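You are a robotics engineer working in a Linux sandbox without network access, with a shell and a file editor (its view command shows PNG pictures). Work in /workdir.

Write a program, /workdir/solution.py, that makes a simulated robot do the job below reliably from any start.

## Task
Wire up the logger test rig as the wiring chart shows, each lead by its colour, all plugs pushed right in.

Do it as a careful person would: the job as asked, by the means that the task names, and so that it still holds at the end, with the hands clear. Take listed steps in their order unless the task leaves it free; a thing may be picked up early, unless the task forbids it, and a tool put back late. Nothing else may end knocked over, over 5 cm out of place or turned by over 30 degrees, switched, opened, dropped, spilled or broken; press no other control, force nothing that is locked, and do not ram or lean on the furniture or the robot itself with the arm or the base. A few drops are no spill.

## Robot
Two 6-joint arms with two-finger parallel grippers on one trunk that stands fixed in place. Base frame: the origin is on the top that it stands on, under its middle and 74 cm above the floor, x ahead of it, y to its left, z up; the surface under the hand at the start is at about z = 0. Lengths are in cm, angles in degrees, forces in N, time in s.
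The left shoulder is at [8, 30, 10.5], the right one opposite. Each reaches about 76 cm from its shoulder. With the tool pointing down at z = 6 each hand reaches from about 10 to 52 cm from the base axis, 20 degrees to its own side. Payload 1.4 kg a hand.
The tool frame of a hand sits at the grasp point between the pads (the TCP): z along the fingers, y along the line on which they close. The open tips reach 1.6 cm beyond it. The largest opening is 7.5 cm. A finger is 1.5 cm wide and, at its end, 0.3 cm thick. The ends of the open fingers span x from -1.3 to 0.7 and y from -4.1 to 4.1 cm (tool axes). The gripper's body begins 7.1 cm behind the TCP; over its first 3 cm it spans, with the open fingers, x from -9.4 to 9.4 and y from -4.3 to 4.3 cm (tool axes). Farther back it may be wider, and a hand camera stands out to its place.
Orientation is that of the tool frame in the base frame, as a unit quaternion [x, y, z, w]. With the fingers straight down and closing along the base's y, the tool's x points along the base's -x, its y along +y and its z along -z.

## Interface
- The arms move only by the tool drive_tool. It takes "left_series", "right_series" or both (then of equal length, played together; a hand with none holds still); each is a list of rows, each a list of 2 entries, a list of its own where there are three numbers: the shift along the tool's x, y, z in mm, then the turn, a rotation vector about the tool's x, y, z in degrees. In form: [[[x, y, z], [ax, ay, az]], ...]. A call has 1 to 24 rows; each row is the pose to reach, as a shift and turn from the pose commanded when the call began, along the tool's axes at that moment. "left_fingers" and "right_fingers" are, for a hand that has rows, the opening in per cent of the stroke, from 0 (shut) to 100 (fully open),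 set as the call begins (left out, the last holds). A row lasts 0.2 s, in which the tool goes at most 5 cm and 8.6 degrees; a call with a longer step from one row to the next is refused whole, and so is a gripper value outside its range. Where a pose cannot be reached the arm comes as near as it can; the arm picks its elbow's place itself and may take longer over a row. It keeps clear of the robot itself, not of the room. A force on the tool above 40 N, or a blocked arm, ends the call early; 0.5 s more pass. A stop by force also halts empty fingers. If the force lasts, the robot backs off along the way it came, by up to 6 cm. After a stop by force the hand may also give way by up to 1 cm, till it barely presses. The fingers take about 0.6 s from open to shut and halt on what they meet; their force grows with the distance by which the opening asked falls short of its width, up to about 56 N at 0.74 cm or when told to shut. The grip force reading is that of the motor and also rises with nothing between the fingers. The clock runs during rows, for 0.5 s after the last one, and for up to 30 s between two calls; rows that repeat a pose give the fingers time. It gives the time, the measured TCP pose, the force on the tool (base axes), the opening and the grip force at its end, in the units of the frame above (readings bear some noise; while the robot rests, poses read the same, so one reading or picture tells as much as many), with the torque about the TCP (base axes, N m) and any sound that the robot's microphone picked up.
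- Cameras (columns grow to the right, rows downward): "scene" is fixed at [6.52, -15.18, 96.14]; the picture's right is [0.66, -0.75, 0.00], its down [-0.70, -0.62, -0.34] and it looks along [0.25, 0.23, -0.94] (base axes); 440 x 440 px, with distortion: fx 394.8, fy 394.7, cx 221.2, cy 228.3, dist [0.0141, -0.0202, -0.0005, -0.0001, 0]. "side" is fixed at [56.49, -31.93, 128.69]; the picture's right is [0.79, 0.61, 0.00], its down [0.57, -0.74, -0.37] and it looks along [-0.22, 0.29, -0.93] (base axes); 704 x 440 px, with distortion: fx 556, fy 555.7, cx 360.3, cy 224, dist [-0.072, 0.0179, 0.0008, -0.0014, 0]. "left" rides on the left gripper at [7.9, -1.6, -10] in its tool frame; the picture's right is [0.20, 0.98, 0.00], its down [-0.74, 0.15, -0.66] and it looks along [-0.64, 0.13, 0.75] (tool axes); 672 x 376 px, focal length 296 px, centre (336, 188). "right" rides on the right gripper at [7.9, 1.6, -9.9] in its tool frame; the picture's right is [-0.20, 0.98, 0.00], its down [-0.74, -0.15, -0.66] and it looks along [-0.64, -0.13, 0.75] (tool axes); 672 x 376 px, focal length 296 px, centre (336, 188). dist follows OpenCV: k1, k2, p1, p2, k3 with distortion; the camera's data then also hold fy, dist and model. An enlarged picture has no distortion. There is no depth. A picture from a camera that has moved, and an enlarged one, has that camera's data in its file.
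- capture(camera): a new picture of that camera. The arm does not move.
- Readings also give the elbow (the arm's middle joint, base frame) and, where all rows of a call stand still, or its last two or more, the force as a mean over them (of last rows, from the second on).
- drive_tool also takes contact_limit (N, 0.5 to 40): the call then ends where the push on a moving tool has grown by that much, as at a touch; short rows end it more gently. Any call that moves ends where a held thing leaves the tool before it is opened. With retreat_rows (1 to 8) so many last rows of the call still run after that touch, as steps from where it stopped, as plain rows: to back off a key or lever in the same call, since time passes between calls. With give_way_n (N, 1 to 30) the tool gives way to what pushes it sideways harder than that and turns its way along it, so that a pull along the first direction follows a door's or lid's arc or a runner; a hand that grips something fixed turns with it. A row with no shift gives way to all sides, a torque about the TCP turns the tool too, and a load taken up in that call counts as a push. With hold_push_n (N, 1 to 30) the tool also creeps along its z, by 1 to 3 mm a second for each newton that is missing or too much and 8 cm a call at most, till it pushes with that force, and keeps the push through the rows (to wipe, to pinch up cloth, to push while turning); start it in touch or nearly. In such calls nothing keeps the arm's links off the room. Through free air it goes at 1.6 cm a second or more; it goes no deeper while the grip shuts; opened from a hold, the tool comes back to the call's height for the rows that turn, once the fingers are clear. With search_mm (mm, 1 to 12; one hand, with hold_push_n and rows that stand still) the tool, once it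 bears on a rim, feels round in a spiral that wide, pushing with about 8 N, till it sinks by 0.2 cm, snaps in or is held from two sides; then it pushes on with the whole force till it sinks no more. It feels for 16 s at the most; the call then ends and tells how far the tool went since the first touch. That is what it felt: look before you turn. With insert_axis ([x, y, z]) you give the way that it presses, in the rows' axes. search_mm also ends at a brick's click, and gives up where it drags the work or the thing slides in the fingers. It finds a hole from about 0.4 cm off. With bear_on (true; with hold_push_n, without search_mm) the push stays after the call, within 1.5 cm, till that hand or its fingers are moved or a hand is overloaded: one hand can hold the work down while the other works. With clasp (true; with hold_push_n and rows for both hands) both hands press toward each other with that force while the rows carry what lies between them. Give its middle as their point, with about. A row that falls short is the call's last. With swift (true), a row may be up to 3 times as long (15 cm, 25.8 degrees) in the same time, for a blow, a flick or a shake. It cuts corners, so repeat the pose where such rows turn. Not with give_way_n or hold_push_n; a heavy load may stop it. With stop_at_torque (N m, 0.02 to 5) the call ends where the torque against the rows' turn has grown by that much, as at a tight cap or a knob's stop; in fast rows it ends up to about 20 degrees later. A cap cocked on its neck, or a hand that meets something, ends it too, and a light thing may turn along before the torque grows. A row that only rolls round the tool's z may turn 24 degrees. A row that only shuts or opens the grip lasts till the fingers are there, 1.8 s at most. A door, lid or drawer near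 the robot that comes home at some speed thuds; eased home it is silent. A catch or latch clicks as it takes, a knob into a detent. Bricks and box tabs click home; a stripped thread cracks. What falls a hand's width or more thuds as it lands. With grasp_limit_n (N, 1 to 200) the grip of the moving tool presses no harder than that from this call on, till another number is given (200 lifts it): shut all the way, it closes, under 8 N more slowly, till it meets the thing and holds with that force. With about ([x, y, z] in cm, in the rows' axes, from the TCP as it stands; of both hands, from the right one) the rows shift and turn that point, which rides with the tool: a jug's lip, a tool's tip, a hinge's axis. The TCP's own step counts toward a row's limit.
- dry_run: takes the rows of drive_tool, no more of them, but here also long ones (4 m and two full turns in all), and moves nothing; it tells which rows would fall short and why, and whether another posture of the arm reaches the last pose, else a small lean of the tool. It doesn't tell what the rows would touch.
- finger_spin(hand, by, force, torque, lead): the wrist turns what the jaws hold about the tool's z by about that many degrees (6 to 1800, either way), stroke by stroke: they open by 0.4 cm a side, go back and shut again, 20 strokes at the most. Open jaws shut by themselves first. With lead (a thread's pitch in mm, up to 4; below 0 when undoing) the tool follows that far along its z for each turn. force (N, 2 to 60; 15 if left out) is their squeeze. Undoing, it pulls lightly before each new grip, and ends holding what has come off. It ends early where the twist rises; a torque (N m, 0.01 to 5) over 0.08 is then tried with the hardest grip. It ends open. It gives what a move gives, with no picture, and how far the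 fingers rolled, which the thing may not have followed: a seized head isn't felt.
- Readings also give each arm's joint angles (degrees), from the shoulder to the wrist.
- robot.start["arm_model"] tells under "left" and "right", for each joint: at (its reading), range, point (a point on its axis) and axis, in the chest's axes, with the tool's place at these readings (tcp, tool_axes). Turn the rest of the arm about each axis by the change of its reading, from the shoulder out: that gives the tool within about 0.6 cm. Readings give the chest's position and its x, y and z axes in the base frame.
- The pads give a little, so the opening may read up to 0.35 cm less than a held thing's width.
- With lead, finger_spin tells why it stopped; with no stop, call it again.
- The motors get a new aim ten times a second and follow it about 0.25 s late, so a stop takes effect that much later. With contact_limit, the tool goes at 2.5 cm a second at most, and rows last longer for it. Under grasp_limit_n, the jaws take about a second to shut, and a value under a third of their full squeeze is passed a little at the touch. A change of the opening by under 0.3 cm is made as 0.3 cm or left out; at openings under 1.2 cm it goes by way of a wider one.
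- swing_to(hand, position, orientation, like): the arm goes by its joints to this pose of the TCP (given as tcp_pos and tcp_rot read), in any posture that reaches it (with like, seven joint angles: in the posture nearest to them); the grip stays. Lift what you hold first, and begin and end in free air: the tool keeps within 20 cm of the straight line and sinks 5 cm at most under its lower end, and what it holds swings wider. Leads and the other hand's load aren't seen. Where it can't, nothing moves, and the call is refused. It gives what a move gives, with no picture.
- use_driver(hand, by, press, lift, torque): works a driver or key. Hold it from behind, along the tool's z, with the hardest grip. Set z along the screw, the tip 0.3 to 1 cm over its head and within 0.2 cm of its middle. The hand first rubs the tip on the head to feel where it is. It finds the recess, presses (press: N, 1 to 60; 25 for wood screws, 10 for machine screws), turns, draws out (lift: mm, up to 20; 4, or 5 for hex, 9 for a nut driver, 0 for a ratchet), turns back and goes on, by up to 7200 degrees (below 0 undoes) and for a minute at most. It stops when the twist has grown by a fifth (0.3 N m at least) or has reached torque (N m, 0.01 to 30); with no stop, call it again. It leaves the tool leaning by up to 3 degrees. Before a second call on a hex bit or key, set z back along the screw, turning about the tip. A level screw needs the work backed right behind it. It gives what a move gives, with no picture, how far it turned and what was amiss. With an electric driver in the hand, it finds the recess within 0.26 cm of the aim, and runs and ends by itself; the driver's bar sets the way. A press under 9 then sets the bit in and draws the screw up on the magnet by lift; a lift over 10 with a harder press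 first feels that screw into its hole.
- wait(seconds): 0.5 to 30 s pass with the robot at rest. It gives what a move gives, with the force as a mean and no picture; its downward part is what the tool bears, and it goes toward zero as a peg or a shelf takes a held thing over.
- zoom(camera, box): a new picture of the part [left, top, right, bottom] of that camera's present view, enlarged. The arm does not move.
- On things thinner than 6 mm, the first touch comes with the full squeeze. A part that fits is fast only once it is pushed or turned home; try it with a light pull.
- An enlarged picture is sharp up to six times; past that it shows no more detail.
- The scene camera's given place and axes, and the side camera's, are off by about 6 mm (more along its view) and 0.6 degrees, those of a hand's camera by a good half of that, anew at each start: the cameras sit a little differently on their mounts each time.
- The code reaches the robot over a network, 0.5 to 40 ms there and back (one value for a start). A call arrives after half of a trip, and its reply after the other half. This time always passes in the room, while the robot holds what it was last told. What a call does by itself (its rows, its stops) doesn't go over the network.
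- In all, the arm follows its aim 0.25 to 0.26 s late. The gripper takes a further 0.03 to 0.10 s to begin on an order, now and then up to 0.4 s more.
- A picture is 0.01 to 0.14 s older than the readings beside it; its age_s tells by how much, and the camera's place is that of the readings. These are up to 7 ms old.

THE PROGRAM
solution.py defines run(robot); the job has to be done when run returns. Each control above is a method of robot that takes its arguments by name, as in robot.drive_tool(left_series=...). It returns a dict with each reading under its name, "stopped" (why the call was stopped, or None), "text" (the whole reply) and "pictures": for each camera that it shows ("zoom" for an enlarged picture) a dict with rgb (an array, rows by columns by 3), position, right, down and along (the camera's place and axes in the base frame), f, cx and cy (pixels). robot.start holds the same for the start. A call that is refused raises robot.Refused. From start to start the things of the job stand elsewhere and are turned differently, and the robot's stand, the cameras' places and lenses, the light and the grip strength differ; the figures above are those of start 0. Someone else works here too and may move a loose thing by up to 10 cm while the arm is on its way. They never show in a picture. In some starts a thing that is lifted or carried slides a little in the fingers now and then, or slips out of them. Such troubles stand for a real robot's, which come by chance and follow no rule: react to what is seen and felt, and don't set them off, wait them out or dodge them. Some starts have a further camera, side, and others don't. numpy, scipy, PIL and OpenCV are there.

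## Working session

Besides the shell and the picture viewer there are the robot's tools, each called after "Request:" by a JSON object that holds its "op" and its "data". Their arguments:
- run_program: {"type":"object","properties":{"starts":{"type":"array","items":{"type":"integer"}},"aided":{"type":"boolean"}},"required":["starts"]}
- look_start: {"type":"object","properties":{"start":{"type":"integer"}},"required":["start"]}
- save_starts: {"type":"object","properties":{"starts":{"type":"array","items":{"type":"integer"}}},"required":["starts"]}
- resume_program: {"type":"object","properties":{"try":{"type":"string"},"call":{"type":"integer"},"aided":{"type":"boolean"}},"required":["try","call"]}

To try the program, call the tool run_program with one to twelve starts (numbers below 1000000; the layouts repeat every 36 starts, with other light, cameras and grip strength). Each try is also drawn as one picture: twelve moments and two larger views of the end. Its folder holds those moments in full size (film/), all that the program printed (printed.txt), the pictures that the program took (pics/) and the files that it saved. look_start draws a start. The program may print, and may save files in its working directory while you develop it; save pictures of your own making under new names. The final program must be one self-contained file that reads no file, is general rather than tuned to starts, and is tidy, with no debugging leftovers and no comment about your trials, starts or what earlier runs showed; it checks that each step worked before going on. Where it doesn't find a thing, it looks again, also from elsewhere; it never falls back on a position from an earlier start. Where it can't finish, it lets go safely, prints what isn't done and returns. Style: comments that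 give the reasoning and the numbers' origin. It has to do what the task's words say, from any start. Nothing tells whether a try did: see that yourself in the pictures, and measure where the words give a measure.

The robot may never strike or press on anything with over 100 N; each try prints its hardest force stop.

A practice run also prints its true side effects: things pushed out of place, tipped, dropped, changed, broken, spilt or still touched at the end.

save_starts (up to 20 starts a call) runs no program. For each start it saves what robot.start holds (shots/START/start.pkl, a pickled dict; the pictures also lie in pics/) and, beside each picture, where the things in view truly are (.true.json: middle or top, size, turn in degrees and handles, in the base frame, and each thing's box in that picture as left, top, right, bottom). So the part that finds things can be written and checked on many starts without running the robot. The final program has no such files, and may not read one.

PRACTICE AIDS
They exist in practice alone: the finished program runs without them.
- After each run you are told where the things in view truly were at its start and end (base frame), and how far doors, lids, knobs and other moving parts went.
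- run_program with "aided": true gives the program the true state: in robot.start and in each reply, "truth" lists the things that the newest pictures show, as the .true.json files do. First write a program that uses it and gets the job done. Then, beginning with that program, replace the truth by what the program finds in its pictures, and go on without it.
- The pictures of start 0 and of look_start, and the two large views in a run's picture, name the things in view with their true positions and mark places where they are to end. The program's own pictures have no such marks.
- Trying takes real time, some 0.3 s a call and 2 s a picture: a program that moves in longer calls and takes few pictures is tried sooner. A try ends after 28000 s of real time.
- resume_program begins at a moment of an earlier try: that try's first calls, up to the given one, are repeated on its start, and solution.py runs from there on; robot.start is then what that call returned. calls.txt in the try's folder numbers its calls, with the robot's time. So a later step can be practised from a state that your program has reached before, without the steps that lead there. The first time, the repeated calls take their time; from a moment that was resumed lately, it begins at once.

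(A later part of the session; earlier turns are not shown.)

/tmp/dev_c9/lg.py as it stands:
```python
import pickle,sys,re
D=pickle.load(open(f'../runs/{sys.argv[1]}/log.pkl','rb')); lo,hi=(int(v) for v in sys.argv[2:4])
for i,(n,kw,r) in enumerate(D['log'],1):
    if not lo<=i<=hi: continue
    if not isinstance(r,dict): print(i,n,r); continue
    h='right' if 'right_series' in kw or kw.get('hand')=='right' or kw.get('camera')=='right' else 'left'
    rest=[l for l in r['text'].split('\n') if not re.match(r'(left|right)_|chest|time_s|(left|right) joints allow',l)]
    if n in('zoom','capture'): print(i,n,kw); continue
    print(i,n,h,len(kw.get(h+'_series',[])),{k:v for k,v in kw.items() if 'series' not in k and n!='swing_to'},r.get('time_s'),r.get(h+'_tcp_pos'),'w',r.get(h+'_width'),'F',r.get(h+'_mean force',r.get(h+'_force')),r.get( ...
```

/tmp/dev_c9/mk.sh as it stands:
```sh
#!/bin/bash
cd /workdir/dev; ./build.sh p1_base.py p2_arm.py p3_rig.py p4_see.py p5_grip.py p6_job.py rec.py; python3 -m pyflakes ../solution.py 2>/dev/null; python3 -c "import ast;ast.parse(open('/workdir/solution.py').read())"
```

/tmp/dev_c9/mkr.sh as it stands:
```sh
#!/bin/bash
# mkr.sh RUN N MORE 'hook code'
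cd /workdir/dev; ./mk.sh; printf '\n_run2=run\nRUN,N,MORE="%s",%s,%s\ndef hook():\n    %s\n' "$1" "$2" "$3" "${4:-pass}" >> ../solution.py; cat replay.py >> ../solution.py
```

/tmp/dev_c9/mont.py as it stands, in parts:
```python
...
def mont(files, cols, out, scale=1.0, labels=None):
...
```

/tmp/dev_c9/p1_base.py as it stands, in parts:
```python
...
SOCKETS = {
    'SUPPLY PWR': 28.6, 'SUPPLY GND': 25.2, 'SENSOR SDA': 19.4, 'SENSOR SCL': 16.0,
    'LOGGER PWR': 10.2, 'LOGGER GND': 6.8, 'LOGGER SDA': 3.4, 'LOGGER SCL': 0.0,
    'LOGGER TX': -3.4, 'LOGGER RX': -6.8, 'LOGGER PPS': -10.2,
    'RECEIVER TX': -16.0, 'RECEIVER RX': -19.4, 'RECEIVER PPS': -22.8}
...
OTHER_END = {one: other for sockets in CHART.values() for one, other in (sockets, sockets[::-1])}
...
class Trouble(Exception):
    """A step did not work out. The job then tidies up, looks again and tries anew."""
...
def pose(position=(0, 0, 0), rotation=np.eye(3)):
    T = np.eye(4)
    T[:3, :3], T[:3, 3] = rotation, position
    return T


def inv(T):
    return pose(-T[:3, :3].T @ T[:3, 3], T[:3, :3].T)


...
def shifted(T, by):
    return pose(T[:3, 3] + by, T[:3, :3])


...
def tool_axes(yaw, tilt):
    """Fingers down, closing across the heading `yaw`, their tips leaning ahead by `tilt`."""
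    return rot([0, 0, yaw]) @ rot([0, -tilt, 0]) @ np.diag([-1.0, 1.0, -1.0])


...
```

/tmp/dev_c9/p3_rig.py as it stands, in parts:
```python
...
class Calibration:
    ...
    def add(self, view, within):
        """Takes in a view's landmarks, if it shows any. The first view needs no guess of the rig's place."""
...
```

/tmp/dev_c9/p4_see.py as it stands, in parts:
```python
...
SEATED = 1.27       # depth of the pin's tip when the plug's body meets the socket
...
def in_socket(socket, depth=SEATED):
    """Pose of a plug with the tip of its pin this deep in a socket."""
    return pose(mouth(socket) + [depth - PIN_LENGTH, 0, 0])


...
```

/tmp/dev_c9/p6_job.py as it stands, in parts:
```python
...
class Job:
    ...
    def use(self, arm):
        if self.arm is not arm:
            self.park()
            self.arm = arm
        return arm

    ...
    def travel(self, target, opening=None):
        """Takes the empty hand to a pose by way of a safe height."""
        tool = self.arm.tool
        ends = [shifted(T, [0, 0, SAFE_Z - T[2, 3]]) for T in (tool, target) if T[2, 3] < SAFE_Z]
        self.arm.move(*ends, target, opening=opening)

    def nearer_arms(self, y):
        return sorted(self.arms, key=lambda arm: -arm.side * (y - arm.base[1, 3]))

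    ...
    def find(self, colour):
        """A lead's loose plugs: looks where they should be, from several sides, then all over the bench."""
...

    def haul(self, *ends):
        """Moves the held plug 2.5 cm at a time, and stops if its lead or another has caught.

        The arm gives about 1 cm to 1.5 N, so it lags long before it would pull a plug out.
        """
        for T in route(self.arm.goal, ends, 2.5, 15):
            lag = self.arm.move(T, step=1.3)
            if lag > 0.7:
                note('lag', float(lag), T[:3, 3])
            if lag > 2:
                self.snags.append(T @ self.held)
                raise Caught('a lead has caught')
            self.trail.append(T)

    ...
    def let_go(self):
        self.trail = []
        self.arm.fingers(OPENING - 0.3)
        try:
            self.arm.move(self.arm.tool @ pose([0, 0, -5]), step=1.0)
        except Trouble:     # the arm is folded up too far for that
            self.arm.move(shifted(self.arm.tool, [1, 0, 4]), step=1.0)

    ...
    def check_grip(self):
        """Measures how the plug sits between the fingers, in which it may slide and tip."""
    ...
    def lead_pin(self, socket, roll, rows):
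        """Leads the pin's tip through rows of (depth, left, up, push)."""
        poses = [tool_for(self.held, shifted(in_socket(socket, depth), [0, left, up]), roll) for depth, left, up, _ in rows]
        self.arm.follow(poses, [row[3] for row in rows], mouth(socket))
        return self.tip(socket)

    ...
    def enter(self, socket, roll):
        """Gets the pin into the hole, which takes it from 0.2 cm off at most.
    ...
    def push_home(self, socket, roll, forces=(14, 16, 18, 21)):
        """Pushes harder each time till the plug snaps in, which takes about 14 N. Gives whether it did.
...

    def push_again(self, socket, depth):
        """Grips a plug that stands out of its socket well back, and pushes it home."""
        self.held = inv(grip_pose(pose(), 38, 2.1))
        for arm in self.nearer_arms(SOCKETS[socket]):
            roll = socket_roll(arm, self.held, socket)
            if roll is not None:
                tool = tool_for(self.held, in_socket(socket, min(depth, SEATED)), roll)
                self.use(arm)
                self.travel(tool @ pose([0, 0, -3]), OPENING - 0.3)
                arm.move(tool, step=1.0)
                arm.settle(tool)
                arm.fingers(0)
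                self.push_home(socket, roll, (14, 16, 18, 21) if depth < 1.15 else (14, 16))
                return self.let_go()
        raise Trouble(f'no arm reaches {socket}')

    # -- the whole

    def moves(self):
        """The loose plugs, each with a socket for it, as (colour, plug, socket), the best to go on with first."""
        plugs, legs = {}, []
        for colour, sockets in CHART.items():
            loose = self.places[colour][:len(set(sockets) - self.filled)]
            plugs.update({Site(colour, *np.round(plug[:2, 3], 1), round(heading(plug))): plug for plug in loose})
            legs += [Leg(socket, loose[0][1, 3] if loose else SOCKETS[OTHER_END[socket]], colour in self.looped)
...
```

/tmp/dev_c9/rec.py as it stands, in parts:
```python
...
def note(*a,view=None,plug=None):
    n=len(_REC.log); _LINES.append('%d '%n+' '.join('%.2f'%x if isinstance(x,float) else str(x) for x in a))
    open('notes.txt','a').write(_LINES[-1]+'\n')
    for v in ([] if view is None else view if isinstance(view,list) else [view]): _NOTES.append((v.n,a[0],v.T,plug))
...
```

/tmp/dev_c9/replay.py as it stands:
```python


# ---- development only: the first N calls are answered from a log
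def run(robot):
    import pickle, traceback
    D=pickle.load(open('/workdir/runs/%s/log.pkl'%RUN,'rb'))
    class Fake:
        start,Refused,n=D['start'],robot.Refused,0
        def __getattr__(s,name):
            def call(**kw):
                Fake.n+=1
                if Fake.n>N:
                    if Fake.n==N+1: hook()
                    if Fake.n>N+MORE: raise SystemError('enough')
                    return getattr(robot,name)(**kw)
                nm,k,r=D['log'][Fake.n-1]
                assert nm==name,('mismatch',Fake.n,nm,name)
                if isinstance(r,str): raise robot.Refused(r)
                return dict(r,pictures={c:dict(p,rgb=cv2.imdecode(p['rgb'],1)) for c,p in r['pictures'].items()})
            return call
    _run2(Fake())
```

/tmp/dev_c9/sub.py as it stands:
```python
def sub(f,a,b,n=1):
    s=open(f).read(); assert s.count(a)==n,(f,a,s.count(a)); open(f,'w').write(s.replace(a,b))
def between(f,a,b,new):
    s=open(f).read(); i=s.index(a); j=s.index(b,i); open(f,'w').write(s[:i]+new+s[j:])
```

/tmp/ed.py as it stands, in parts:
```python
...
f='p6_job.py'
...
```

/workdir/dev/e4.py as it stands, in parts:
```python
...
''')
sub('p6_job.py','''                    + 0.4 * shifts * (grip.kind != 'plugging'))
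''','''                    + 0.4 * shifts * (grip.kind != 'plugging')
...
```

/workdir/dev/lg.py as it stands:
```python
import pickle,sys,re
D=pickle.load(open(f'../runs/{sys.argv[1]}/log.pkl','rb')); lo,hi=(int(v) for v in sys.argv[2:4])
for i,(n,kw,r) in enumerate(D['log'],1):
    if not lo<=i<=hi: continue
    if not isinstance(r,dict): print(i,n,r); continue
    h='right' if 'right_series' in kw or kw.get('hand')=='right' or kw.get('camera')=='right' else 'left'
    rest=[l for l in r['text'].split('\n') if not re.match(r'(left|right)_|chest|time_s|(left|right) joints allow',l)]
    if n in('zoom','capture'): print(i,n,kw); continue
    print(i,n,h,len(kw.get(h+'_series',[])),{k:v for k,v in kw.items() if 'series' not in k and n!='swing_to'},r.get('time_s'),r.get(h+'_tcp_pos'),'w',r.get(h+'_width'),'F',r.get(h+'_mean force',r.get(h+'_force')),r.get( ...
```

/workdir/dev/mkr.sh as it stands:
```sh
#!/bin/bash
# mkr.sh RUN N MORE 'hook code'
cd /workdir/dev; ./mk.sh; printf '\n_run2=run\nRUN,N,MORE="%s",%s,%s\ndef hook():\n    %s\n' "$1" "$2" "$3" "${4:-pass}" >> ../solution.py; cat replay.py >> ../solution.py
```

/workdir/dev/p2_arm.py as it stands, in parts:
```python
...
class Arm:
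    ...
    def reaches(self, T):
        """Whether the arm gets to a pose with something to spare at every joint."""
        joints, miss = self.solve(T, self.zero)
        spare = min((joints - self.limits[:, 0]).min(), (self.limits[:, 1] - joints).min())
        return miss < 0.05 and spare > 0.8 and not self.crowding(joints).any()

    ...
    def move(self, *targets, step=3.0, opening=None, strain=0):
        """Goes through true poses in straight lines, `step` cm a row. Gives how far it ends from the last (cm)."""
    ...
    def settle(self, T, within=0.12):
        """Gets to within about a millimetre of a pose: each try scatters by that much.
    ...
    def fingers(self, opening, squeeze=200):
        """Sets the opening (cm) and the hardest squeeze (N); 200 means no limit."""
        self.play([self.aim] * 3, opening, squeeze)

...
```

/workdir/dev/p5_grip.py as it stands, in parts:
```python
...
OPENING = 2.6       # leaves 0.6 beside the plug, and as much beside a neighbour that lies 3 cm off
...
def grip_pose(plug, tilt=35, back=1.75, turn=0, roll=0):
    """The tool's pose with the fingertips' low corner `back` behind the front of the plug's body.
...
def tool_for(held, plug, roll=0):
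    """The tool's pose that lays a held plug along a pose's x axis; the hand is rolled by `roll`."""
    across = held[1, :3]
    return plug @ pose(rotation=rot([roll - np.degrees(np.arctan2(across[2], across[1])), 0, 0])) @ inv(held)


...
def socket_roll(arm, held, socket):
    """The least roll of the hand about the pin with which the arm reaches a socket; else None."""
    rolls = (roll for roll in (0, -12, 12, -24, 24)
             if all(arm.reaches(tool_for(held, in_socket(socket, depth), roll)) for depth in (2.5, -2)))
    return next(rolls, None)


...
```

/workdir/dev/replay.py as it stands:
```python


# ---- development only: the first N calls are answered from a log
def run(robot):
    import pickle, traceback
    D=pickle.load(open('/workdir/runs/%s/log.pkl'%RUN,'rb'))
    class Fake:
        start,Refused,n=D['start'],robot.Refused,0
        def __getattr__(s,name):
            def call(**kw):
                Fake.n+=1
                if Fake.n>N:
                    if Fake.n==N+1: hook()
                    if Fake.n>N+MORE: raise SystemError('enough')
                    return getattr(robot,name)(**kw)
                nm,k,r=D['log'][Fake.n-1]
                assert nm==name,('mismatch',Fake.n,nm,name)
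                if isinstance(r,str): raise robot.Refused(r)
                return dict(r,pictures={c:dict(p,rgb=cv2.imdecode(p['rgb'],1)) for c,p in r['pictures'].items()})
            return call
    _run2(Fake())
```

```bash
cd /workdir/dev; mkdir -p old/c10; cp p*.py old/c10/; python3 - <<'E'
from sub import *
between('p6_job.py',"    def push_again(","    # -- the whole",'''    def grip_plugged(self, socket, depth):
        """Grips a plug in a socket, well back. Gives the hand's roll."""
        self.held = inv(grip_pose(pose(), 38, 2.1))
        for arm in self.nearer_arms(SOCKETS[socket]):
            roll = socket_roll(arm, self.held, socket)
            if roll is not None:
                tool = tool_for(self.held, in_socket(socket, min(depth, SEATED)), roll)
                self.use(arm)
                self.travel(tool @ pose([0, 0, -3]), OPENING - 0.3)
                arm.move(tool, step=1.0)
                arm.settle(tool)
                arm.fingers(0)
                return roll
        raise Trouble(f'no arm reaches {socket}')

    def push_again(self, socket, depth):
        """Pushes home a plug that stands out of its socket."""
        self.push_home(socket, self.grip_plugged(socket, depth), (14, 16, 18, 21) if depth < 1.15 else (14, 16))
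        self.let_go()

    def pull_out(self, socket, roll):
        """Pulls harder each time till the held plug comes out."""
        for most in (5, 8, 11, 14):
            rows = [(1.0, 0, 0, -most / 2), (0.8, 0, 0, -most), (0.6, 0, 0, -most), (-0.5, 0, 0, -2), (-1.6, 0, 0, 0), (-1.6, 0, 0, 0)]
            tip = self.lead_pin(socket, roll, rows)
            note('pull', most, tip, self.arm.heard, self.arm.opening)
            if tip[0] < -0.5:
                self.filled.discard(socket)
                self.home.discard(socket)
                return
        raise Trouble('the plug does not come out')

    def untangle(self, socket):
        """Unplugs a half-wired lead, draws it up out of the others, lays it down on top of them and plugs it in again.

        The lead is 40 cm long. Its loose end comes down beyond the other leads, on the side of its own socket.
        """
        roll = self.grip_plugged(socket, SEATED)
        arm, y, other = self.arm, SOCKETS[socket], SOCKETS[OTHER_END[socket]]
        self.pull_out(socket, roll)
        target = tool_for(self.held, in_socket(socket, -1.6), roll)
        self.trail = [target]
        self.check_grip()
        up = [pose([-5, y, 10], target[:3, :3]), pose([-8, y, 25], tool_axes(0, 75)), pose([-12, y, 52], tool_axes(0, 100))]
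        down = [pose([-19, other, 48], tool_axes(0, 100)), pose([-19, other, 38], tool_axes(0, 90)), pose([-17, y, 20], tool_axes(0, 60)), up[0]]
        note('untangle', [arm.reaches(T) for T in up + down])
        for T in up + down:
            self.haul(T, most=4)
            note('at', T[:3, 3], arm.opening)
            self.robot.capture(camera='scene')
        self.haul(target)
        self.trail = [shifted(target, [-5, 0, -4]), up[0]]
        self.enter(socket, roll)
        self.push_home(socket, roll)
        self.filled.add(socket)
        self.let_go()

''')
sub('p6_job.py',"def haul(self, *ends):","def haul(self, *ends, most=2):")
sub('p6_job.py',"            if lag > 2:\n","            if lag > most:\n")
E
cat >> replay.py <<'E'
def once(method,*args,then=None):
    old=Job.advance
    def adv(self,colour):
        Job.advance=old
        getattr(self,method)(*args)
        if then: self.places[then]=self.find(then)
    Job.advance=adv
    raise Trouble('hook')
E
./mkr.sh 035_start79 1191 330 'once("untangle","LOGGER PPS",then="white")'; sed -n '1185,1195p' ../runs/035_start79/calls.txt | cut -c1-100
```

```text
1185 1341.5 s drive_tool
1186 1342.6 s drive_tool
1187 1343.7 s drive_tool
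1188 1345.0 s drive_tool
1189 1346.1 s drive_tool
1190 1351.5 s drive_tool
1191 1356.0 s drive_tool
1192 1357.3 s drive_tool
1193 1359.3 s drive_tool
1194 1363.0 s drive_tool
1195 1365.4 s drive_tool
```

Request:
{"op": "resume_program", "data": {"try": "035_start79", "call": 1191, "aided": true}}

```text
start 79: the program ran to its end; ended at 1684 s after 329 calls; force stops 0; side effects: none; picture: runs/036_start79/film.png
truly, at the start (base frame, cm): red patch lead middle [22.3, 29.3, 0.3]; red patch plug middle [32.6, 28.2, 0.6], turned -104.0 degrees; red patch plug middle [31.6, 24.5, 0.6], turned -107.0 degrees; black patch lead middle [30.2, 11.2, 0.3]; black patch plug middle [40.8, 11.4, 0.6], turned -99.0 degrees; black patch plug middle [40.0, 7.4, 0.6], turned -104.0 degrees; blue patch lead middle [20.2, 34.3, 0.4]; blue patch plug middle [30.5, 36.2, 0.6], turned -89.0 degrees; blue patch plug middle [30.6, 32.3, 0.6], turned -94.0 degrees; yellow patch lead middle [29.4, 15.2, 0.3]; yellow patch plug middle [38.7, 19.6, 0.6], turned -77.0 degrees; yellow patch plug middle [40.1, 15.8, 0.6], turned -81.0 degrees; green patch lead middle [21.7, -8.6, 0.3]; green patch plug middle [32.1, -7.1, 0.6], turned -93.0 degrees; green patch plug middle [31.9, -11.1, 0.6], turned -93.0 degrees; orange patch lead middle [30.5, 0.4, 0.3]
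truly, at the end (base frame, cm): red patch lead middle [38.9, 31.4, 3.8]; red patch plug middle [44.7, 40.6, 4.6], turned -89.0 degrees; red patch plug middle [44.9, 22.3, 4.6], turned -89.0 degrees; black patch lead middle [40.9, 22.9, 4.5]; black patch plug middle [45.0, 18.8, 4.6], turned -89.0 degrees; black patch plug middle [44.7, 37.2, 4.6], turned -87.0 degrees; blue patch lead middle [36.3, 24.4, 4.6]; blue patch plug middle [45.1, 15.5, 4.6], turned -89.0 degrees; blue patch plug middle [44.9, 31.5, 4.6], turned -89.0 degrees; yellow patch lead middle [39.6, 14.5, 4.1]; yellow patch plug middle [45.1, 12.1, 4.6], turned 91.0 degrees; yellow patch plug middle [44.8, 23.0, 0.7], turned -22.0 degrees; green patch lead middle [36.1, 0.3, 5.2]; green patch plug middle [45.2, 8.7, 4.6], turned -89.0 degrees; green patch plug middle [45.4, -7.3, 4.6], turned -89.0 degrees; orange patch lead middle [39.5, 6.2, 4.0]
ip, tool, way[0])
    ~~~~~~~~~~~~~~^^^^^^^^^^^^^^^^^^^^^^^^^^^^^^^^^^
  File "solution.py", line 1513, in take_hold
    arm.move(shifted(tool, [0, 0, PERCH]), step=1.0)
    ~~~~~~~~^^^^^^^^^^^^^^^^^^^^^^^^^^^^^^^^^^^^^^^^
  File "solution.py", line 400, in move
    miss = self.follow(route(self.goal, targets, step, 6) + [targets[-1]], opening=opening)
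  File "solution.py", line 394, in follow
    self.play(commands, opening)
    ~~~~~~~~~^^^^^^^^^^^^^^^^^^^
  File "solution.py", line 364, in play
    self.take(self.robot.drive_tool(**{self.name + '_series': rows}, **options))
              ~~~~~~~~~~~~~~~~~~~~~^^^^^^^^^^^^^^^^^^^^^^^^^^^^^^^^^^^^^^^^^^^^
  File "solution.py", line 1889, in call
    r = getattr(s._r, name)(**kw)
  File "solution.py", line 1931, in call
    if Fake.n>N+MORE: raise SystemError('enough')
                      ^^^^^^^^^^^^^^^^^^^^^^^^^^^
SystemError: enough
```

```bash
cd /workdir/dev; awk '$1>=1189' ../runs/036_start79/notes.txt | sed -e 's/  */ /g' | cut -c1-130 | head -90; ls ../runs/036_start79/pics | grep scene | head
```

```text
1189 lag 2.51 [ -2.34 -22.8 13.5 ]
1189 TROUBLE white a lead has caught
1192 TROUBLE yellow stopped in row 10 (right hand): the held thing left the tool; the commanded pose is now the measured one
1196 find yellow [(1.04, [-4.8, -0.9]), (1.04, [-6.6, -1.0]), (0.94, [-2.9, 3.0]), (0.93, [-4.9, 3.0])]
1199 find yellow [(1.04, [-4.8, -0.9]), (1.04, [-5.1, 1.0]), (0.94, [-2.9, 3.0]), (0.93, [-4.9, 3.0])]
1202 find yellow [(1.15, [-6.4, 2.6]), (1.09, [-2.4, 7.2]), (1.04, [-4.8, -0.9]), (1.04, [-5.1, 1.0])]
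1214 study yellow [-4.07 5.32 1.29] 43.71 -0.31 0.30 0.99
1214 TROUBLE yellow the plug was not where it had been seen
1217 find yellow [(1.08, [-4.6, -0.4]), (1.05, [-2.5, 3.7]), (1.03, [-6.2, -0.4]), (0.91, [-4.8, 3.2])]
1220 find yellow [(1.08, [-4.6, -0.4]), (1.05, [-2.5, 3.7]), (1.03, [-6.2, -0.4]), (1.0, [-5.7, -4.5])]
1223 find yellow [(1.16, [-6.1, 2.8]), (1.08, [-4.6, -0.4]), (1.05, [-2.5, 3.7]), (1.03, [-6.2, -0.4])]
1235 study yellow [-3.18 2.97 0.54] -92.03 -0.02 0.37 0.69
1235 TROUBLE yellow the plug was not where it had been seen
1238 find yellow [(1.04, [-6.6, -0.8]), (1.03, [-2.5, 3.5]), (0.92, [-4.9, 2.8]), (0.81, [-2.4, 8.3])]
1241 find yellow [(1.04, [-5.8, -4.6]), (1.04, [-6.6, -0.8]), (1.03, [-2.5, 3.5]), (0.97, [-4.0, -4.8])]
1244 find yellow [(1.16, [-6.3, 2.8]), (1.04, [-5.8, -4.6]), (1.04, [-6.6, -0.8]), (1.03, [-2.5, 3.5])]
1256 study yellow [-7.5 1.92 4.26] -138.89 0.56 0.36 1.00
1256 TROUBLE yellow the plug was not where it had been seen
1259 find yellow [(0.99, [-6.5, 2.2]), (0.86, [-2.3, 6.7])]
1262 find yellow [(1.06, [-6.0, -1.5]), (1.02, [-5.4, 1.1]), (1.0, [-2.3, 2.6]), (0.99, [-6.5, 2.2])]
1265 find yellow [(1.06, [-6.0, -1.5]), (1.02, [-5.4, 1.1]), (1.0, [-2.3, 2.6]), (0.99, [-5.5, 4.8])]
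1277 study yellow [-3.25 2.66 0.57] -88.98 -0.01 0.39 0.81
1277 TROUBLE yellow the plug was not where it had been seen
1280 find yellow [(1.09, [-2.6, 5.4]), (0.84, [-2.5, 7.5]), (0.8, [-2.2, 0.0]), (0.8, [-5.9, 1.9])]
1283 find yellow [(1.09, [-2.6, 5.4]), (1.0, [-4.9, 2.2]), (0.94, [-6.3, -2.3]), (0.84, [-2.5, 7.5])]
1286 find yellow [(1.13, [-1.8, 10.8]), (1.09, [-2.6, 5.4]), (1.01, [-6.1, 4.2]), (1.0, [-4.9, 2.2])]
1298 study yellow [-3.43 2.19 0.62] 101.85 0.01 0.35 0.76
1298 TROUBLE yellow the plug was not where it had been seen
1301 find blue [(1.54, [-5.0, 36.1])]
1313 study blue [-5.93 35.2 0.66] 43.07 0.02 0.86 1.00
1313 way True 0.00 [0. 0. 0.] [-0.44 -0.41 1. ]
1313 plan LOGGER SDA left plugging [35. 1.8 0. 0. 2.6] 0 cost 0.00 0.00
1317 perch 0.96 1.00 [-0.04 -0.09 -0.06 0.01 0.49 -0.13]
1323 closed 1.23 [ 0.08 -0.01 0.03] [-0.35 -0.28 -0.06 1.26 0.61 -0.27]
1323 way True 0.00 [0. 0. 0.] [-0.44 -0.41 1. ]
1329 grip 0.92 [ 0.04 0.07 0.07 0.03 0.15 -0.2 ]
1329 room 0.37 0
1343 lag 0.72 [-4.98 3.38 7.27]
1344 lag 0.79 [-4.98 3.38 5.82]
1346 grip 0.70 [ 0.06 0.02 -0.01 0.44 -0.56 -0.02]
1352 tap LOGGER SDA [ 0.44 -0.06 0.12] [ 0.21 -0.01 0.18 1.35 -0.31 0.29]
1353 in 0.97 [-0.05 0.18]
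1354 push (9, 11, 14, 14, 10, 8) [ 1.19 -0.04 0.17] 
1355 push (9, 13, 16, 16, 12, 8) [ 1.56 -0.05 0.18] snap 
1356 push (11, 14, 14, 10, 8) [ 1.56 -0.04 0.22] 
1357 push (6, 3, 1, 0) [ 1.4 -0.03 0.1 ] 
1362 inspect LOGGER SDA 1.37 0.86 1.00
1365 inspect SUPPLY PWR 1.30 0.78 1.00
1368 inspect SUPPLY GND 1.27 0.84 0.96
1371 inspect SUPPLY GND 1.26 0.83 0.98
1374 inspect SUPPLY GND 1.28 0.81 0.96
1377 inspect SENSOR SDA 1.29 0.75 1.00
1380 inspect SENSOR SCL 1.46 0.31 0.00
1383 inspect SENSOR SCL 1.45 0.27 0.00
1386 inspect SENSOR SCL 1.48 0.29 0.00
1389 inspect LOGGER PWR 1.24 0.79 1.00
1392 inspect LOGGER PWR 1.22 0.79 1.00
1395 inspect LOGGER PWR 1.25 0.78 1.00
1398 inspect LOGGER GND 1.27 0.78 0.99
1401 inspect LOGGER SDA 1.37 0.86 1.00
1404 inspect LOGGER SCL 0.97 0.80 0.99
1407 inspect LOGGER SCL 1.02 0.82 0.82
1410 inspect LOGGER SCL 0.99 0.80 0.99
1413 inspect LOGGER TX 1.30 0.80 1.00
1416 inspect LOGGER RX 1.24 0.73 1.00
1419 inspect LOGGER RX 1.29 0.80 1.00
1422 inspect LOGGER RX 1.26 0.74 1.00
1425 inspect LOGGER PPS 1.30 0.83 0.99
1429 inspect RECEIVER TX 1.29 0.80 0.99
1432 inspect RECEIVER RX 1.30 0.79 1.00
1435 inspect RECEIVER PPS 1.49 0.28 0.00
1438 inspect RECEIVER PPS 1.48 0.23 0.03
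1441 inspect RECEIVER PPS 1.58 0.30 0.03
1441 round 11
1445 inspect LOGGER SCL 0.99 0.79 0.99
1448 inspect LOGGER SCL 0.99 0.81 0.79
1451 inspect LOGGER SCL 1.00 0.80 0.99
1458 push (9, 11, 14, 14, 10, 8) [ 1.28 -0.08 0.1 ] 
1459 push (9, 13, 16, 16, 12, 8) [ 1.42 -0.08 0.12] snap 
1460 push (11, 14, 14, 10, 8) [ 1.43 -0.08 0.12] 
1461 push (6, 3, 1, 0) [ 1.27 -0.09 0. ] 
1466 inspect LOGGER SCL 1.23 0.72 1.00
1469 inspect LOGGER SCL 1.25 0.74 1.00
1472 inspect LOGGER SCL 1.20 0.72 1.00
1479 push (9, 11, 14, 14, 10, 8) [ 1.47 -0.02 0.16] 
1480 push (9, 13, 16, 16, 12, 8) [ 1.47 -0.02 0.13] 
1481 push (6, 3, 1, 0) [ 1.29 -0.04 0.04] 
1486 inspect LOGGER SCL 1.24 0.73 1.00
1489 inspect LOGGER SCL 1.27 0.76 1.00
1492 inspect LOGGER SCL 1.24 0.77 1.00
```

```bash
cd /workdir/dev; ./mkr.sh 035_start79 1195 230 'once("untangle","LOGGER PPS",then="white")'; python3 lg.py 035_start79 1190 1197 | cut -c1-160
```

```text
1190 drive_tool right 24 {} 1351.5 [38.83, -6.85, 10.29] w 1.17 F [0.3, 4.7, -1.1]   
1191 drive_tool right 20 {} 1356.0 [36.72, -0.92, 3.26] w 1.17 F [-0.6, -0.2, 1.2]   
1192 drive_tool right 3 {'right_fingers': 30.66666666666667, 'grasp_limit_n': 200} 1357.3 [36.69, -1.0, 3.12] w 2.28 F [0.12, 0.65, 0.8]   
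1193 drive_tool right 7 {} 1359.3 [34.58, -1.66, 7.16] w 2.25 F [7.1, 1.9, -2.5]   
1194 drive_tool right 16 {} 1363.0 [27.92, -37.09, 17.66] w 2.28 F [-0.8, 0.2, -0.5]   
1195 drive_tool left 9 {'left_fingers': 100.0, 'grasp_limit_n': 200} 1365.4 [37.65, 16.69, 15.08] w 7.47 F [-2.0, 1.7, -0.7]   
1196 capture {'camera': 'left'}
1197 zoom {'camera': 'left', 'box': [158, 0, 516, 200]}
```

Request:
{"op": "resume_program", "data": {"try": "035_start79", "call": 1195, "aided": true}}

```text
start 79: the program ran to its end; ended at 1591 s after 229 calls; force stops 0; side effects: none; picture: runs/037_start79/film.png
truly, at the start (base frame, cm): red patch lead middle [22.3, 29.3, 0.3]; red patch plug middle [32.6, 28.2, 0.6], turned -104.0 degrees; red patch plug middle [31.6, 24.5, 0.6], turned -107.0 degrees; black patch lead middle [30.2, 11.2, 0.3]; black patch plug middle [40.8, 11.4, 0.6], turned -99.0 degrees; black patch plug middle [40.0, 7.4, 0.6], turned -104.0 degrees; blue patch lead middle [20.2, 34.3, 0.4]; blue patch plug middle [30.5, 36.2, 0.6], turned -89.0 degrees; blue patch plug middle [30.6, 32.3, 0.6], turned -94.0 degrees; yellow patch lead middle [29.4, 15.2, 0.3]; yellow patch plug middle [38.7, 19.6, 0.6], turned -77.0 degrees; yellow patch plug middle [40.1, 15.8, 0.6], turned -81.0 degrees; green patch lead middle [21.7, -8.6, 0.3]; green patch plug middle [32.1, -7.1, 0.6], turned -93.0 degrees; green patch plug middle [31.9, -11.1, 0.6], turned -93.0 degrees; orange patch lead middle [30.5, 0.4, 0.3]
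truly, at the end (base frame, cm): red patch lead middle [39.3, 31.2, 3.7]; red patch plug middle [44.7, 40.6, 4.6], turned -89.0 degrees; red patch plug middle [44.9, 22.3, 4.6], turned -89.0 degrees; black patch lead middle [40.9, 23.0, 4.4]; black patch plug middle [45.0, 18.9, 4.6], turned -89.0 degrees; black patch plug middle [44.7, 37.2, 4.6], turned -88.0 degrees; blue patch lead middle [36.5, 24.0, 4.0]; blue patch plug middle [45.1, 15.5, 4.6], turned -89.0 degrees; blue patch plug middle [44.9, 31.5, 4.6], turned -89.0 degrees; yellow patch lead middle [39.1, 15.0, 3.7]; yellow patch plug middle [44.9, 12.1, 4.6], turned 90.0 degrees; yellow patch plug middle [44.9, 23.0, 0.7], turned -23.0 degrees; green patch lead middle [36.2, 0.9, 6.9]; green patch plug middle [45.2, 8.7, 4.6], turned -89.0 degrees; green patch plug middle [45.4, -7.3, 4.6], turned -89.0 degrees; orange patch lead middle [39.3, 6.2, 3.7]
n look_at
    self.travel(target, WIDE_OPEN)
    ~~~~~~~~~~~^^^^^^^^^^^^^^^^^^^
  File "solution.py", line 1367, in travel
    self.arm.move(*ends, target, opening=opening)
    ~~~~~~~~~~~~~^^^^^^^^^^^^^^^^^^^^^^^^^^^^^^^^
  File "solution.py", line 400, in move
    miss = self.follow(route(self.goal, targets, step, 6) + [targets[-1]], opening=opening)
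  File "solution.py", line 394, in follow
    self.play(commands, opening)
    ~~~~~~~~~^^^^^^^^^^^^^^^^^^^
  File "solution.py", line 364, in play
    self.take(self.robot.drive_tool(**{self.name + '_series': rows}, **options))
              ~~~~~~~~~~~~~~~~~~~~~^^^^^^^^^^^^^^^^^^^^^^^^^^^^^^^^^^^^^^^^^^^^
  File "solution.py", line 1889, in call
    r = getattr(s._r, name)(**kw)
  File "solution.py", line 1931, in call
    if Fake.n>N+MORE: raise SystemError('enough')
                      ^^^^^^^^^^^^^^^^^^^^^^^^^^^
SystemError: enough
```

```bash
cd /workdir/dev; awk '$1>=1189' ../runs/037_start79/notes.txt | sed -e 's/  */ /g' | cut -c1-130 | head -90; ls ../runs/037_start79/pics | grep scene | head
```

```text
1189 lag 2.51 [ -2.34 -22.8 13.5 ]
1189 TROUBLE white a lead has caught
1195 TROUBLE yellow hook
1204 pull 5 [ 1.06 -0.08 0.22] 1.23
1205 pull 8 [-1.14 0.26 -0.04] pop 1.23
1206 grip 0.92 [ 0.09 -0.03 -0.05 3.51 0.68 -1.28]
1206 untangle [True, True, True, True, True, True, True]
1207 lag 0.90 [ -5.21 -10.2 7.9 ]
1208 at [ -5. -10.2 10. ] 1.23
1211 lag 1.03 [ -5.86 -10.2 14.29]
1212 lag 1.46 [ -6.29 -10.2 16.43]
1213 lag 2.17 [ -6.71 -10.2 18.57]
1214 lag 3.00 [ -7.14 -10.2 20.71]
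1215 lag 4.03 [ -7.57 -10.2 22.86]
1215 TROUBLE yellow a lead has caught
1221 find yellow [(1.2, [-7.6, 0.2]), (1.06, [-3.2, 3.8]), (0.97, [-0.7, 11.6])]
1224 find yellow [(1.2, [-7.6, 0.2]), (1.06, [-3.2, 3.8]), (0.99, [-6.0, -0.8]), (0.97, [-0.7, 11.6])]
1227 find yellow [(1.2, [-7.6, 0.2]), (1.1, [-3.5, 4.9]), (1.06, [-3.2, 3.8]), (1.0, [-4.5, 9.9])]
1239 study yellow [-8.99 2.2 5.66] -91.16 -0.03 0.34 0.56
1239 TROUBLE yellow the plug was not where it had been seen
1242 find yellow [(1.02, [-3.9, 3.2]), (0.91, [-8.2, -0.2])]
1245 find yellow [(1.02, [-3.9, 3.2]), (0.94, [-2.1, 7.6]), (0.91, [-8.2, -0.2]), (0.56, [-3.5, -0.0])]
1248 find yellow [(1.02, [-3.9, 3.2]), (0.99, [-4.0, 4.5]), (0.98, [-7.6, 3.4]), (0.95, [-4.2, 9.1])]
1260 study yellow [-8.86 2.15 5.48] -113.23 0.06 0.32 0.97
1260 TROUBLE yellow the plug was not where it had been seen
1263 find yellow [(1.05, [-4.1, 2.1]), (0.92, [-1.2, 10.7]), (0.81, [-2.4, 4.9]), (0.74, [-2.2, -1.1])]
1266 find yellow [(1.09, [-2.2, 9.4]), (1.05, [-4.1, 2.1]), (0.95, [-5.2, -1.0]), (0.92, [-1.2, 10.7])]
1269 find yellow [(1.09, [-2.2, 9.4]), (1.05, [-4.1, 2.1]), (0.98, [-3.3, 3.9]), (0.97, [-0.7, 11.7])]
1281 study yellow [-2.15 8.08 0.6 ] 92.21 0.02 0.00 0.49
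1281 TROUBLE yellow the plug was not where it had been seen
1284 find yellow [(1.02, [-7.4, 1.6]), (0.88, [-3.4, 6.0]), (0.8, [-2.8, 6.3]), (0.73, [-7.8, 2.9])]
1287 find yellow [(1.11, [-7.3, -1.9]), (1.02, [-7.4, 1.6]), (0.98, [-3.1, 1.3]), (0.96, [-2.2, 4.7])]
1290 find yellow [(1.11, [-7.3, -1.9]), (1.03, [-4.2, 11.5]), (1.02, [-7.4, 1.6]), (1.01, [-3.6, 6.2])]
1302 study yellow [-5.03 10.6 0.6 ] 48.03 0.03 0.00 0.00
1302 TROUBLE yellow the plug was not where it had been seen
1305 find blue [(1.54, [-5.0, 36.1])]
1317 study blue [-5.92 35.19 0.65] 43.08 0.02 0.82 1.00
1317 way True 0.00 [0. 0. 0.] [-0.44 -0.41 1. ]
1317 plan LOGGER SDA left plugging [35. 1.8 0. 0. 2.6] 0 cost 0.00 0.00
1321 perch 0.97 0.99 [-0.01 -0.1 -0.06 0.17 0.76 -0.1 ]
1331 closed 1.23 [ 0.04 0.04 -0.05] [-0.07 -0.37 -0.1 0.83 0.24 -0.38]
1331 way True 0.00 [0. 0. 0.] [-0.44 -0.41 1. ]
1337 grip 0.92 [ 0.09 0.11 0.14 -0.01 -0.1 -0.22]
1337 room 0.42 0
1352 lag 0.80 [-5.04 3.38 5.67]
1354 grip 0.98 [-0.07 -0.01 0.02 -0.15 0.03 0.36]
1360 tap LOGGER SDA [ 0.28 -0.06 0.15] [ 0.28 -0.32 0.39 1.3 -0.35 0.2 ]
1361 in 0.85 [-0.06 0.21]
1362 push (9, 11, 14, 14, 10, 8) [ 1.08 -0.06 0.21] 
1363 push (9, 13, 16, 16, 12, 8) [ 1.47 -0.05 0.24] snap 
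1364 push (11, 14, 14, 10, 8) [ 1.48 -0. 0.24] 
1365 push (6, 3, 1, 0) [ 1.29 -0.08 0.12] 
1370 inspect LOGGER SDA 1.33 0.83 1.00
1373 inspect SUPPLY PWR 1.27 0.79 1.00
1376 inspect SUPPLY GND 1.27 0.82 0.97
1379 inspect SUPPLY GND 1.28 0.81 0.97
1382 inspect SENSOR SDA 1.30 0.74 1.00
1385 inspect SENSOR SCL 1.58 0.30 0.00
1388 inspect SENSOR SCL 1.47 0.28 0.00
1391 inspect SENSOR SCL 1.47 0.29 0.00
1394 inspect LOGGER PWR 1.22 0.78 1.00
1397 inspect LOGGER PWR 1.22 0.80 1.00
1400 inspect LOGGER PWR 1.21 0.75 1.00
1403 inspect LOGGER GND 1.24 0.76 0.98
1406 inspect LOGGER GND 1.25 0.81 0.98
1409 inspect LOGGER GND 1.22 0.76 0.97
1412 inspect LOGGER SDA 1.33 0.81 1.00
1415 inspect LOGGER SCL 0.99 0.81 0.99
1418 inspect LOGGER SCL 0.98 0.81 0.88
1421 inspect LOGGER SCL 0.99 0.80 0.97
1424 inspect LOGGER TX 1.28 0.80 1.00
1424 memory 1801 cpu 127.87
1275_scene.json
1275_scene.png
```

```bash
cd /workdir/dev; ./mkr.sh 035_start79 522 125 'once("untangle","LOGGER GND",then="black")'
```

```text
(no output)
```

Request:
{"op": "resume_program", "data": {"try": "035_start79", "call": 522, "aided": true}}

```text
start 79: the program ran to its end; ended at 706 s after 124 calls; force stops 0; side effects: none; picture: runs/038_start79/film.png
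truly, at the start (base frame, cm): red patch lead middle [22.3, 29.3, 0.3]; red patch plug middle [32.6, 28.2, 0.6], turned -104.0 degrees; red patch plug middle [31.6, 24.5, 0.6], turned -107.0 degrees; black patch lead middle [30.2, 11.2, 0.3]; black patch plug middle [40.8, 11.4, 0.6], turned -99.0 degrees; black patch plug middle [40.0, 7.4, 0.6], turned -104.0 degrees; blue patch lead middle [20.2, 34.3, 0.4]; blue patch plug middle [30.5, 36.2, 0.6], turned -89.0 degrees; blue patch plug middle [30.6, 32.3, 0.6], turned -94.0 degrees; yellow patch lead middle [29.4, 15.2, 0.3]; yellow patch plug middle [38.7, 19.6, 0.6], turned -77.0 degrees; yellow patch plug middle [40.1, 15.8, 0.6], turned -81.0 degrees; green patch lead middle [21.7, -8.6, 0.3]; green patch plug middle [32.1, -7.1, 0.6], turned -93.0 degrees; green patch plug middle [31.9, -11.1, 0.6], turned -93.0 degrees; orange patch lead middle [30.5, 0.4, 0.3]
truly, at the end (base frame, cm): red patch lead middle [38.1, 32.2, 3.3]; red patch plug middle [44.7, 40.7, 4.6], turned -89.0 degrees; red patch plug middle [44.9, 22.3, 4.6], turned -89.0 degrees; black patch lead middle [30.5, 19.9, 1.9]; black patch plug middle [45.0, 18.9, 4.6], turned -89.0 degrees; black patch plug middle [25.0, 33.0, 0.6], turned 163.0 degrees; blue patch lead middle [33.5, 36.3, 1.6]; blue patch plug middle [40.0, 47.4, 0.6], turned -46.0 degrees; blue patch plug middle [44.9, 31.5, 4.6], turned -89.0 degrees; yellow patch lead middle [36.3, 11.2, 4.2]; yellow patch plug middle [44.8, 12.1, 4.6], turned 91.0 degrees; yellow patch plug middle [36.2, 19.6, 0.6], turned 180.0 degrees; green patch lead middle [21.9, -8.1, 0.3]; green patch plug middle [32.1, -7.1, 0.6], turned -93.0 degrees; green patch plug middle [32.3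, -8.8, 0.6], turned -89.0 degrees; orange patch lead middle [35.4, 0.5, 2.5]
 self.place_plug(colour)
    ~~~~~~~~~~~~~~~^^^^^^^^
  File "solution.py", line 1787, in place_plug
    self.places[colour] = self.find(colour)
                          ~~~~~~~~~^^^^^^^^
  File "solution.py", line 1445, in find
    for view in self.look_at(place, 32, 4, aside, 15) or ():
                ~~~~~~~~~~~~^^^^^^^^^^^^^^^^^^^^^^^^^
  File "solution.py", line 1385, in look_at
    whole, enlarged = arm.look(), arm.zoom(np.array(point), width)
                      ~~~~~~~~^^
  File "solution.py", line 342, in look
    view = View(self.robot.capture(camera=self.name)['pictures'][self.name], self)
                ~~~~~~~~~~~~~~~~~~^^^^^^^^^^^^^^^^^^
  File "solution.py", line 1889, in call
    r = getattr(s._r, name)(**kw)
  File "solution.py", line 1931, in call
    if Fake.n>N+MORE: raise SystemError('enough')
                      ^^^^^^^^^^^^^^^^^^^^^^^^^^^
SystemError: enough
```

```bash
cd /workdir/dev; awk '$1>=521' ../runs/038_start79/notes.txt | sed -e 's/  */ /g' | cut -c1-130 | head -50; cat > sc.py <<'E'
import sys,glob,cv2
from mont import mont
F=sorted(glob.glob(f'../runs/{sys.argv[1]}/pics/*scene.png'),key=lambda f:int(f.split('/')[-1].split('_')[0]))[int(sys.argv[2]):][:12]
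mont([cv2.imread(f)[20:350,20:400] for f in F],4,'v/a.png',1.0,[f.split('/')[-1].split('_')[0] for f in F])
E
python3 sc.py 038_start79 0
```

```text
521 study yellow [-3. -0.69 0.6 ] -7.95 0.01 0.00 1.00
521 TROUBLE yellow the plug was not where it had been seen
522 TROUBLE black hook
531 pull 5 [-0.94 -0.07 0.35] pop 1.08
532 grip 0.86 [-0.12 -0.01 0.05 27.83 0.32 0.52]
532 untangle [True, True, True, True, True, True, True]
534 at [-5. 6.8 10. ] 1.08
542 at [-8. 6.8 25. ] 1.08
544 lag 1.22 [-8.36 6.8 27.45]
545 lag 1.60 [-8.73 6.8 29.91]
551 lag 0.70 [-10.91 6.8 44.64]
552 lag 0.91 [-11.27 6.8 47.09]
553 lag 1.11 [-11.64 6.8 49.55]
554 lag 2.31 [-12. 6.8 52. ]
554 at [-12. 6.8 52. ] 1.08
556 lag 0.85 [-12.78 8.84 51.56]
557 lag 0.79 [-13.56 10.89 51.11]
558 lag 0.83 [-14.33 12.93 50.67]
559 lag 0.85 [-15.11 14.98 50.22]
560 lag 0.97 [-15.89 17.02 49.78]
561 lag 0.97 [-16.67 19.07 49.33]
562 lag 1.04 [-17.44 21.11 48.89]
563 lag 1.10 [-18.22 23.16 48.44]
564 lag 1.07 [-19. 25.2 48. ]
564 at [-19. 25.2 48. ] 1.08
566 lag 0.92 [-19. 25.2 46. ]
567 lag 0.94 [-19. 25.2 44. ]
568 lag 0.88 [-19. 25.2 42. ]
569 lag 0.79 [-19. 25.2 40. ]
570 lag 0.73 [-19. 25.2 38. ]
570 at [-19. 25.2 38. ] 1.08
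582 at [-17. 6.8 20. ] 1.08
590 at [-5. 6.8 10. ] 1.08
595 grip 0.87 [-0.03 -0. 0.01 1.14 -0.12 0.03]
600 tap LOGGER GND [ 0.38 -0.03 0.13] [ 0.48 -0.29 0.01 1.15 0.14 0.11]
601 in 0.93 [-0.04 0.22]
602 push (9, 11, 14, 14, 10, 8) [ 1.52 -0.03 0.23] snap 
603 push (11, 14, 14, 10, 8) [ 1.54 -0.03 0.26] 
604 push (6, 3, 1, 0) [ 1.35 -0.01 0.16] 
609 find black []
612 find black []
615 find black []
618 find black []
621 find black []
624 find black []
627 find black []
630 find black [(0.98, [-20.5, 22.1])]
633 find black [(0.98, [-20.5, 22.1])]
636 find black [(0.98, [-20.5, 22.1])]
639 find black [(0.98, [-20.5, 22.1])]
```

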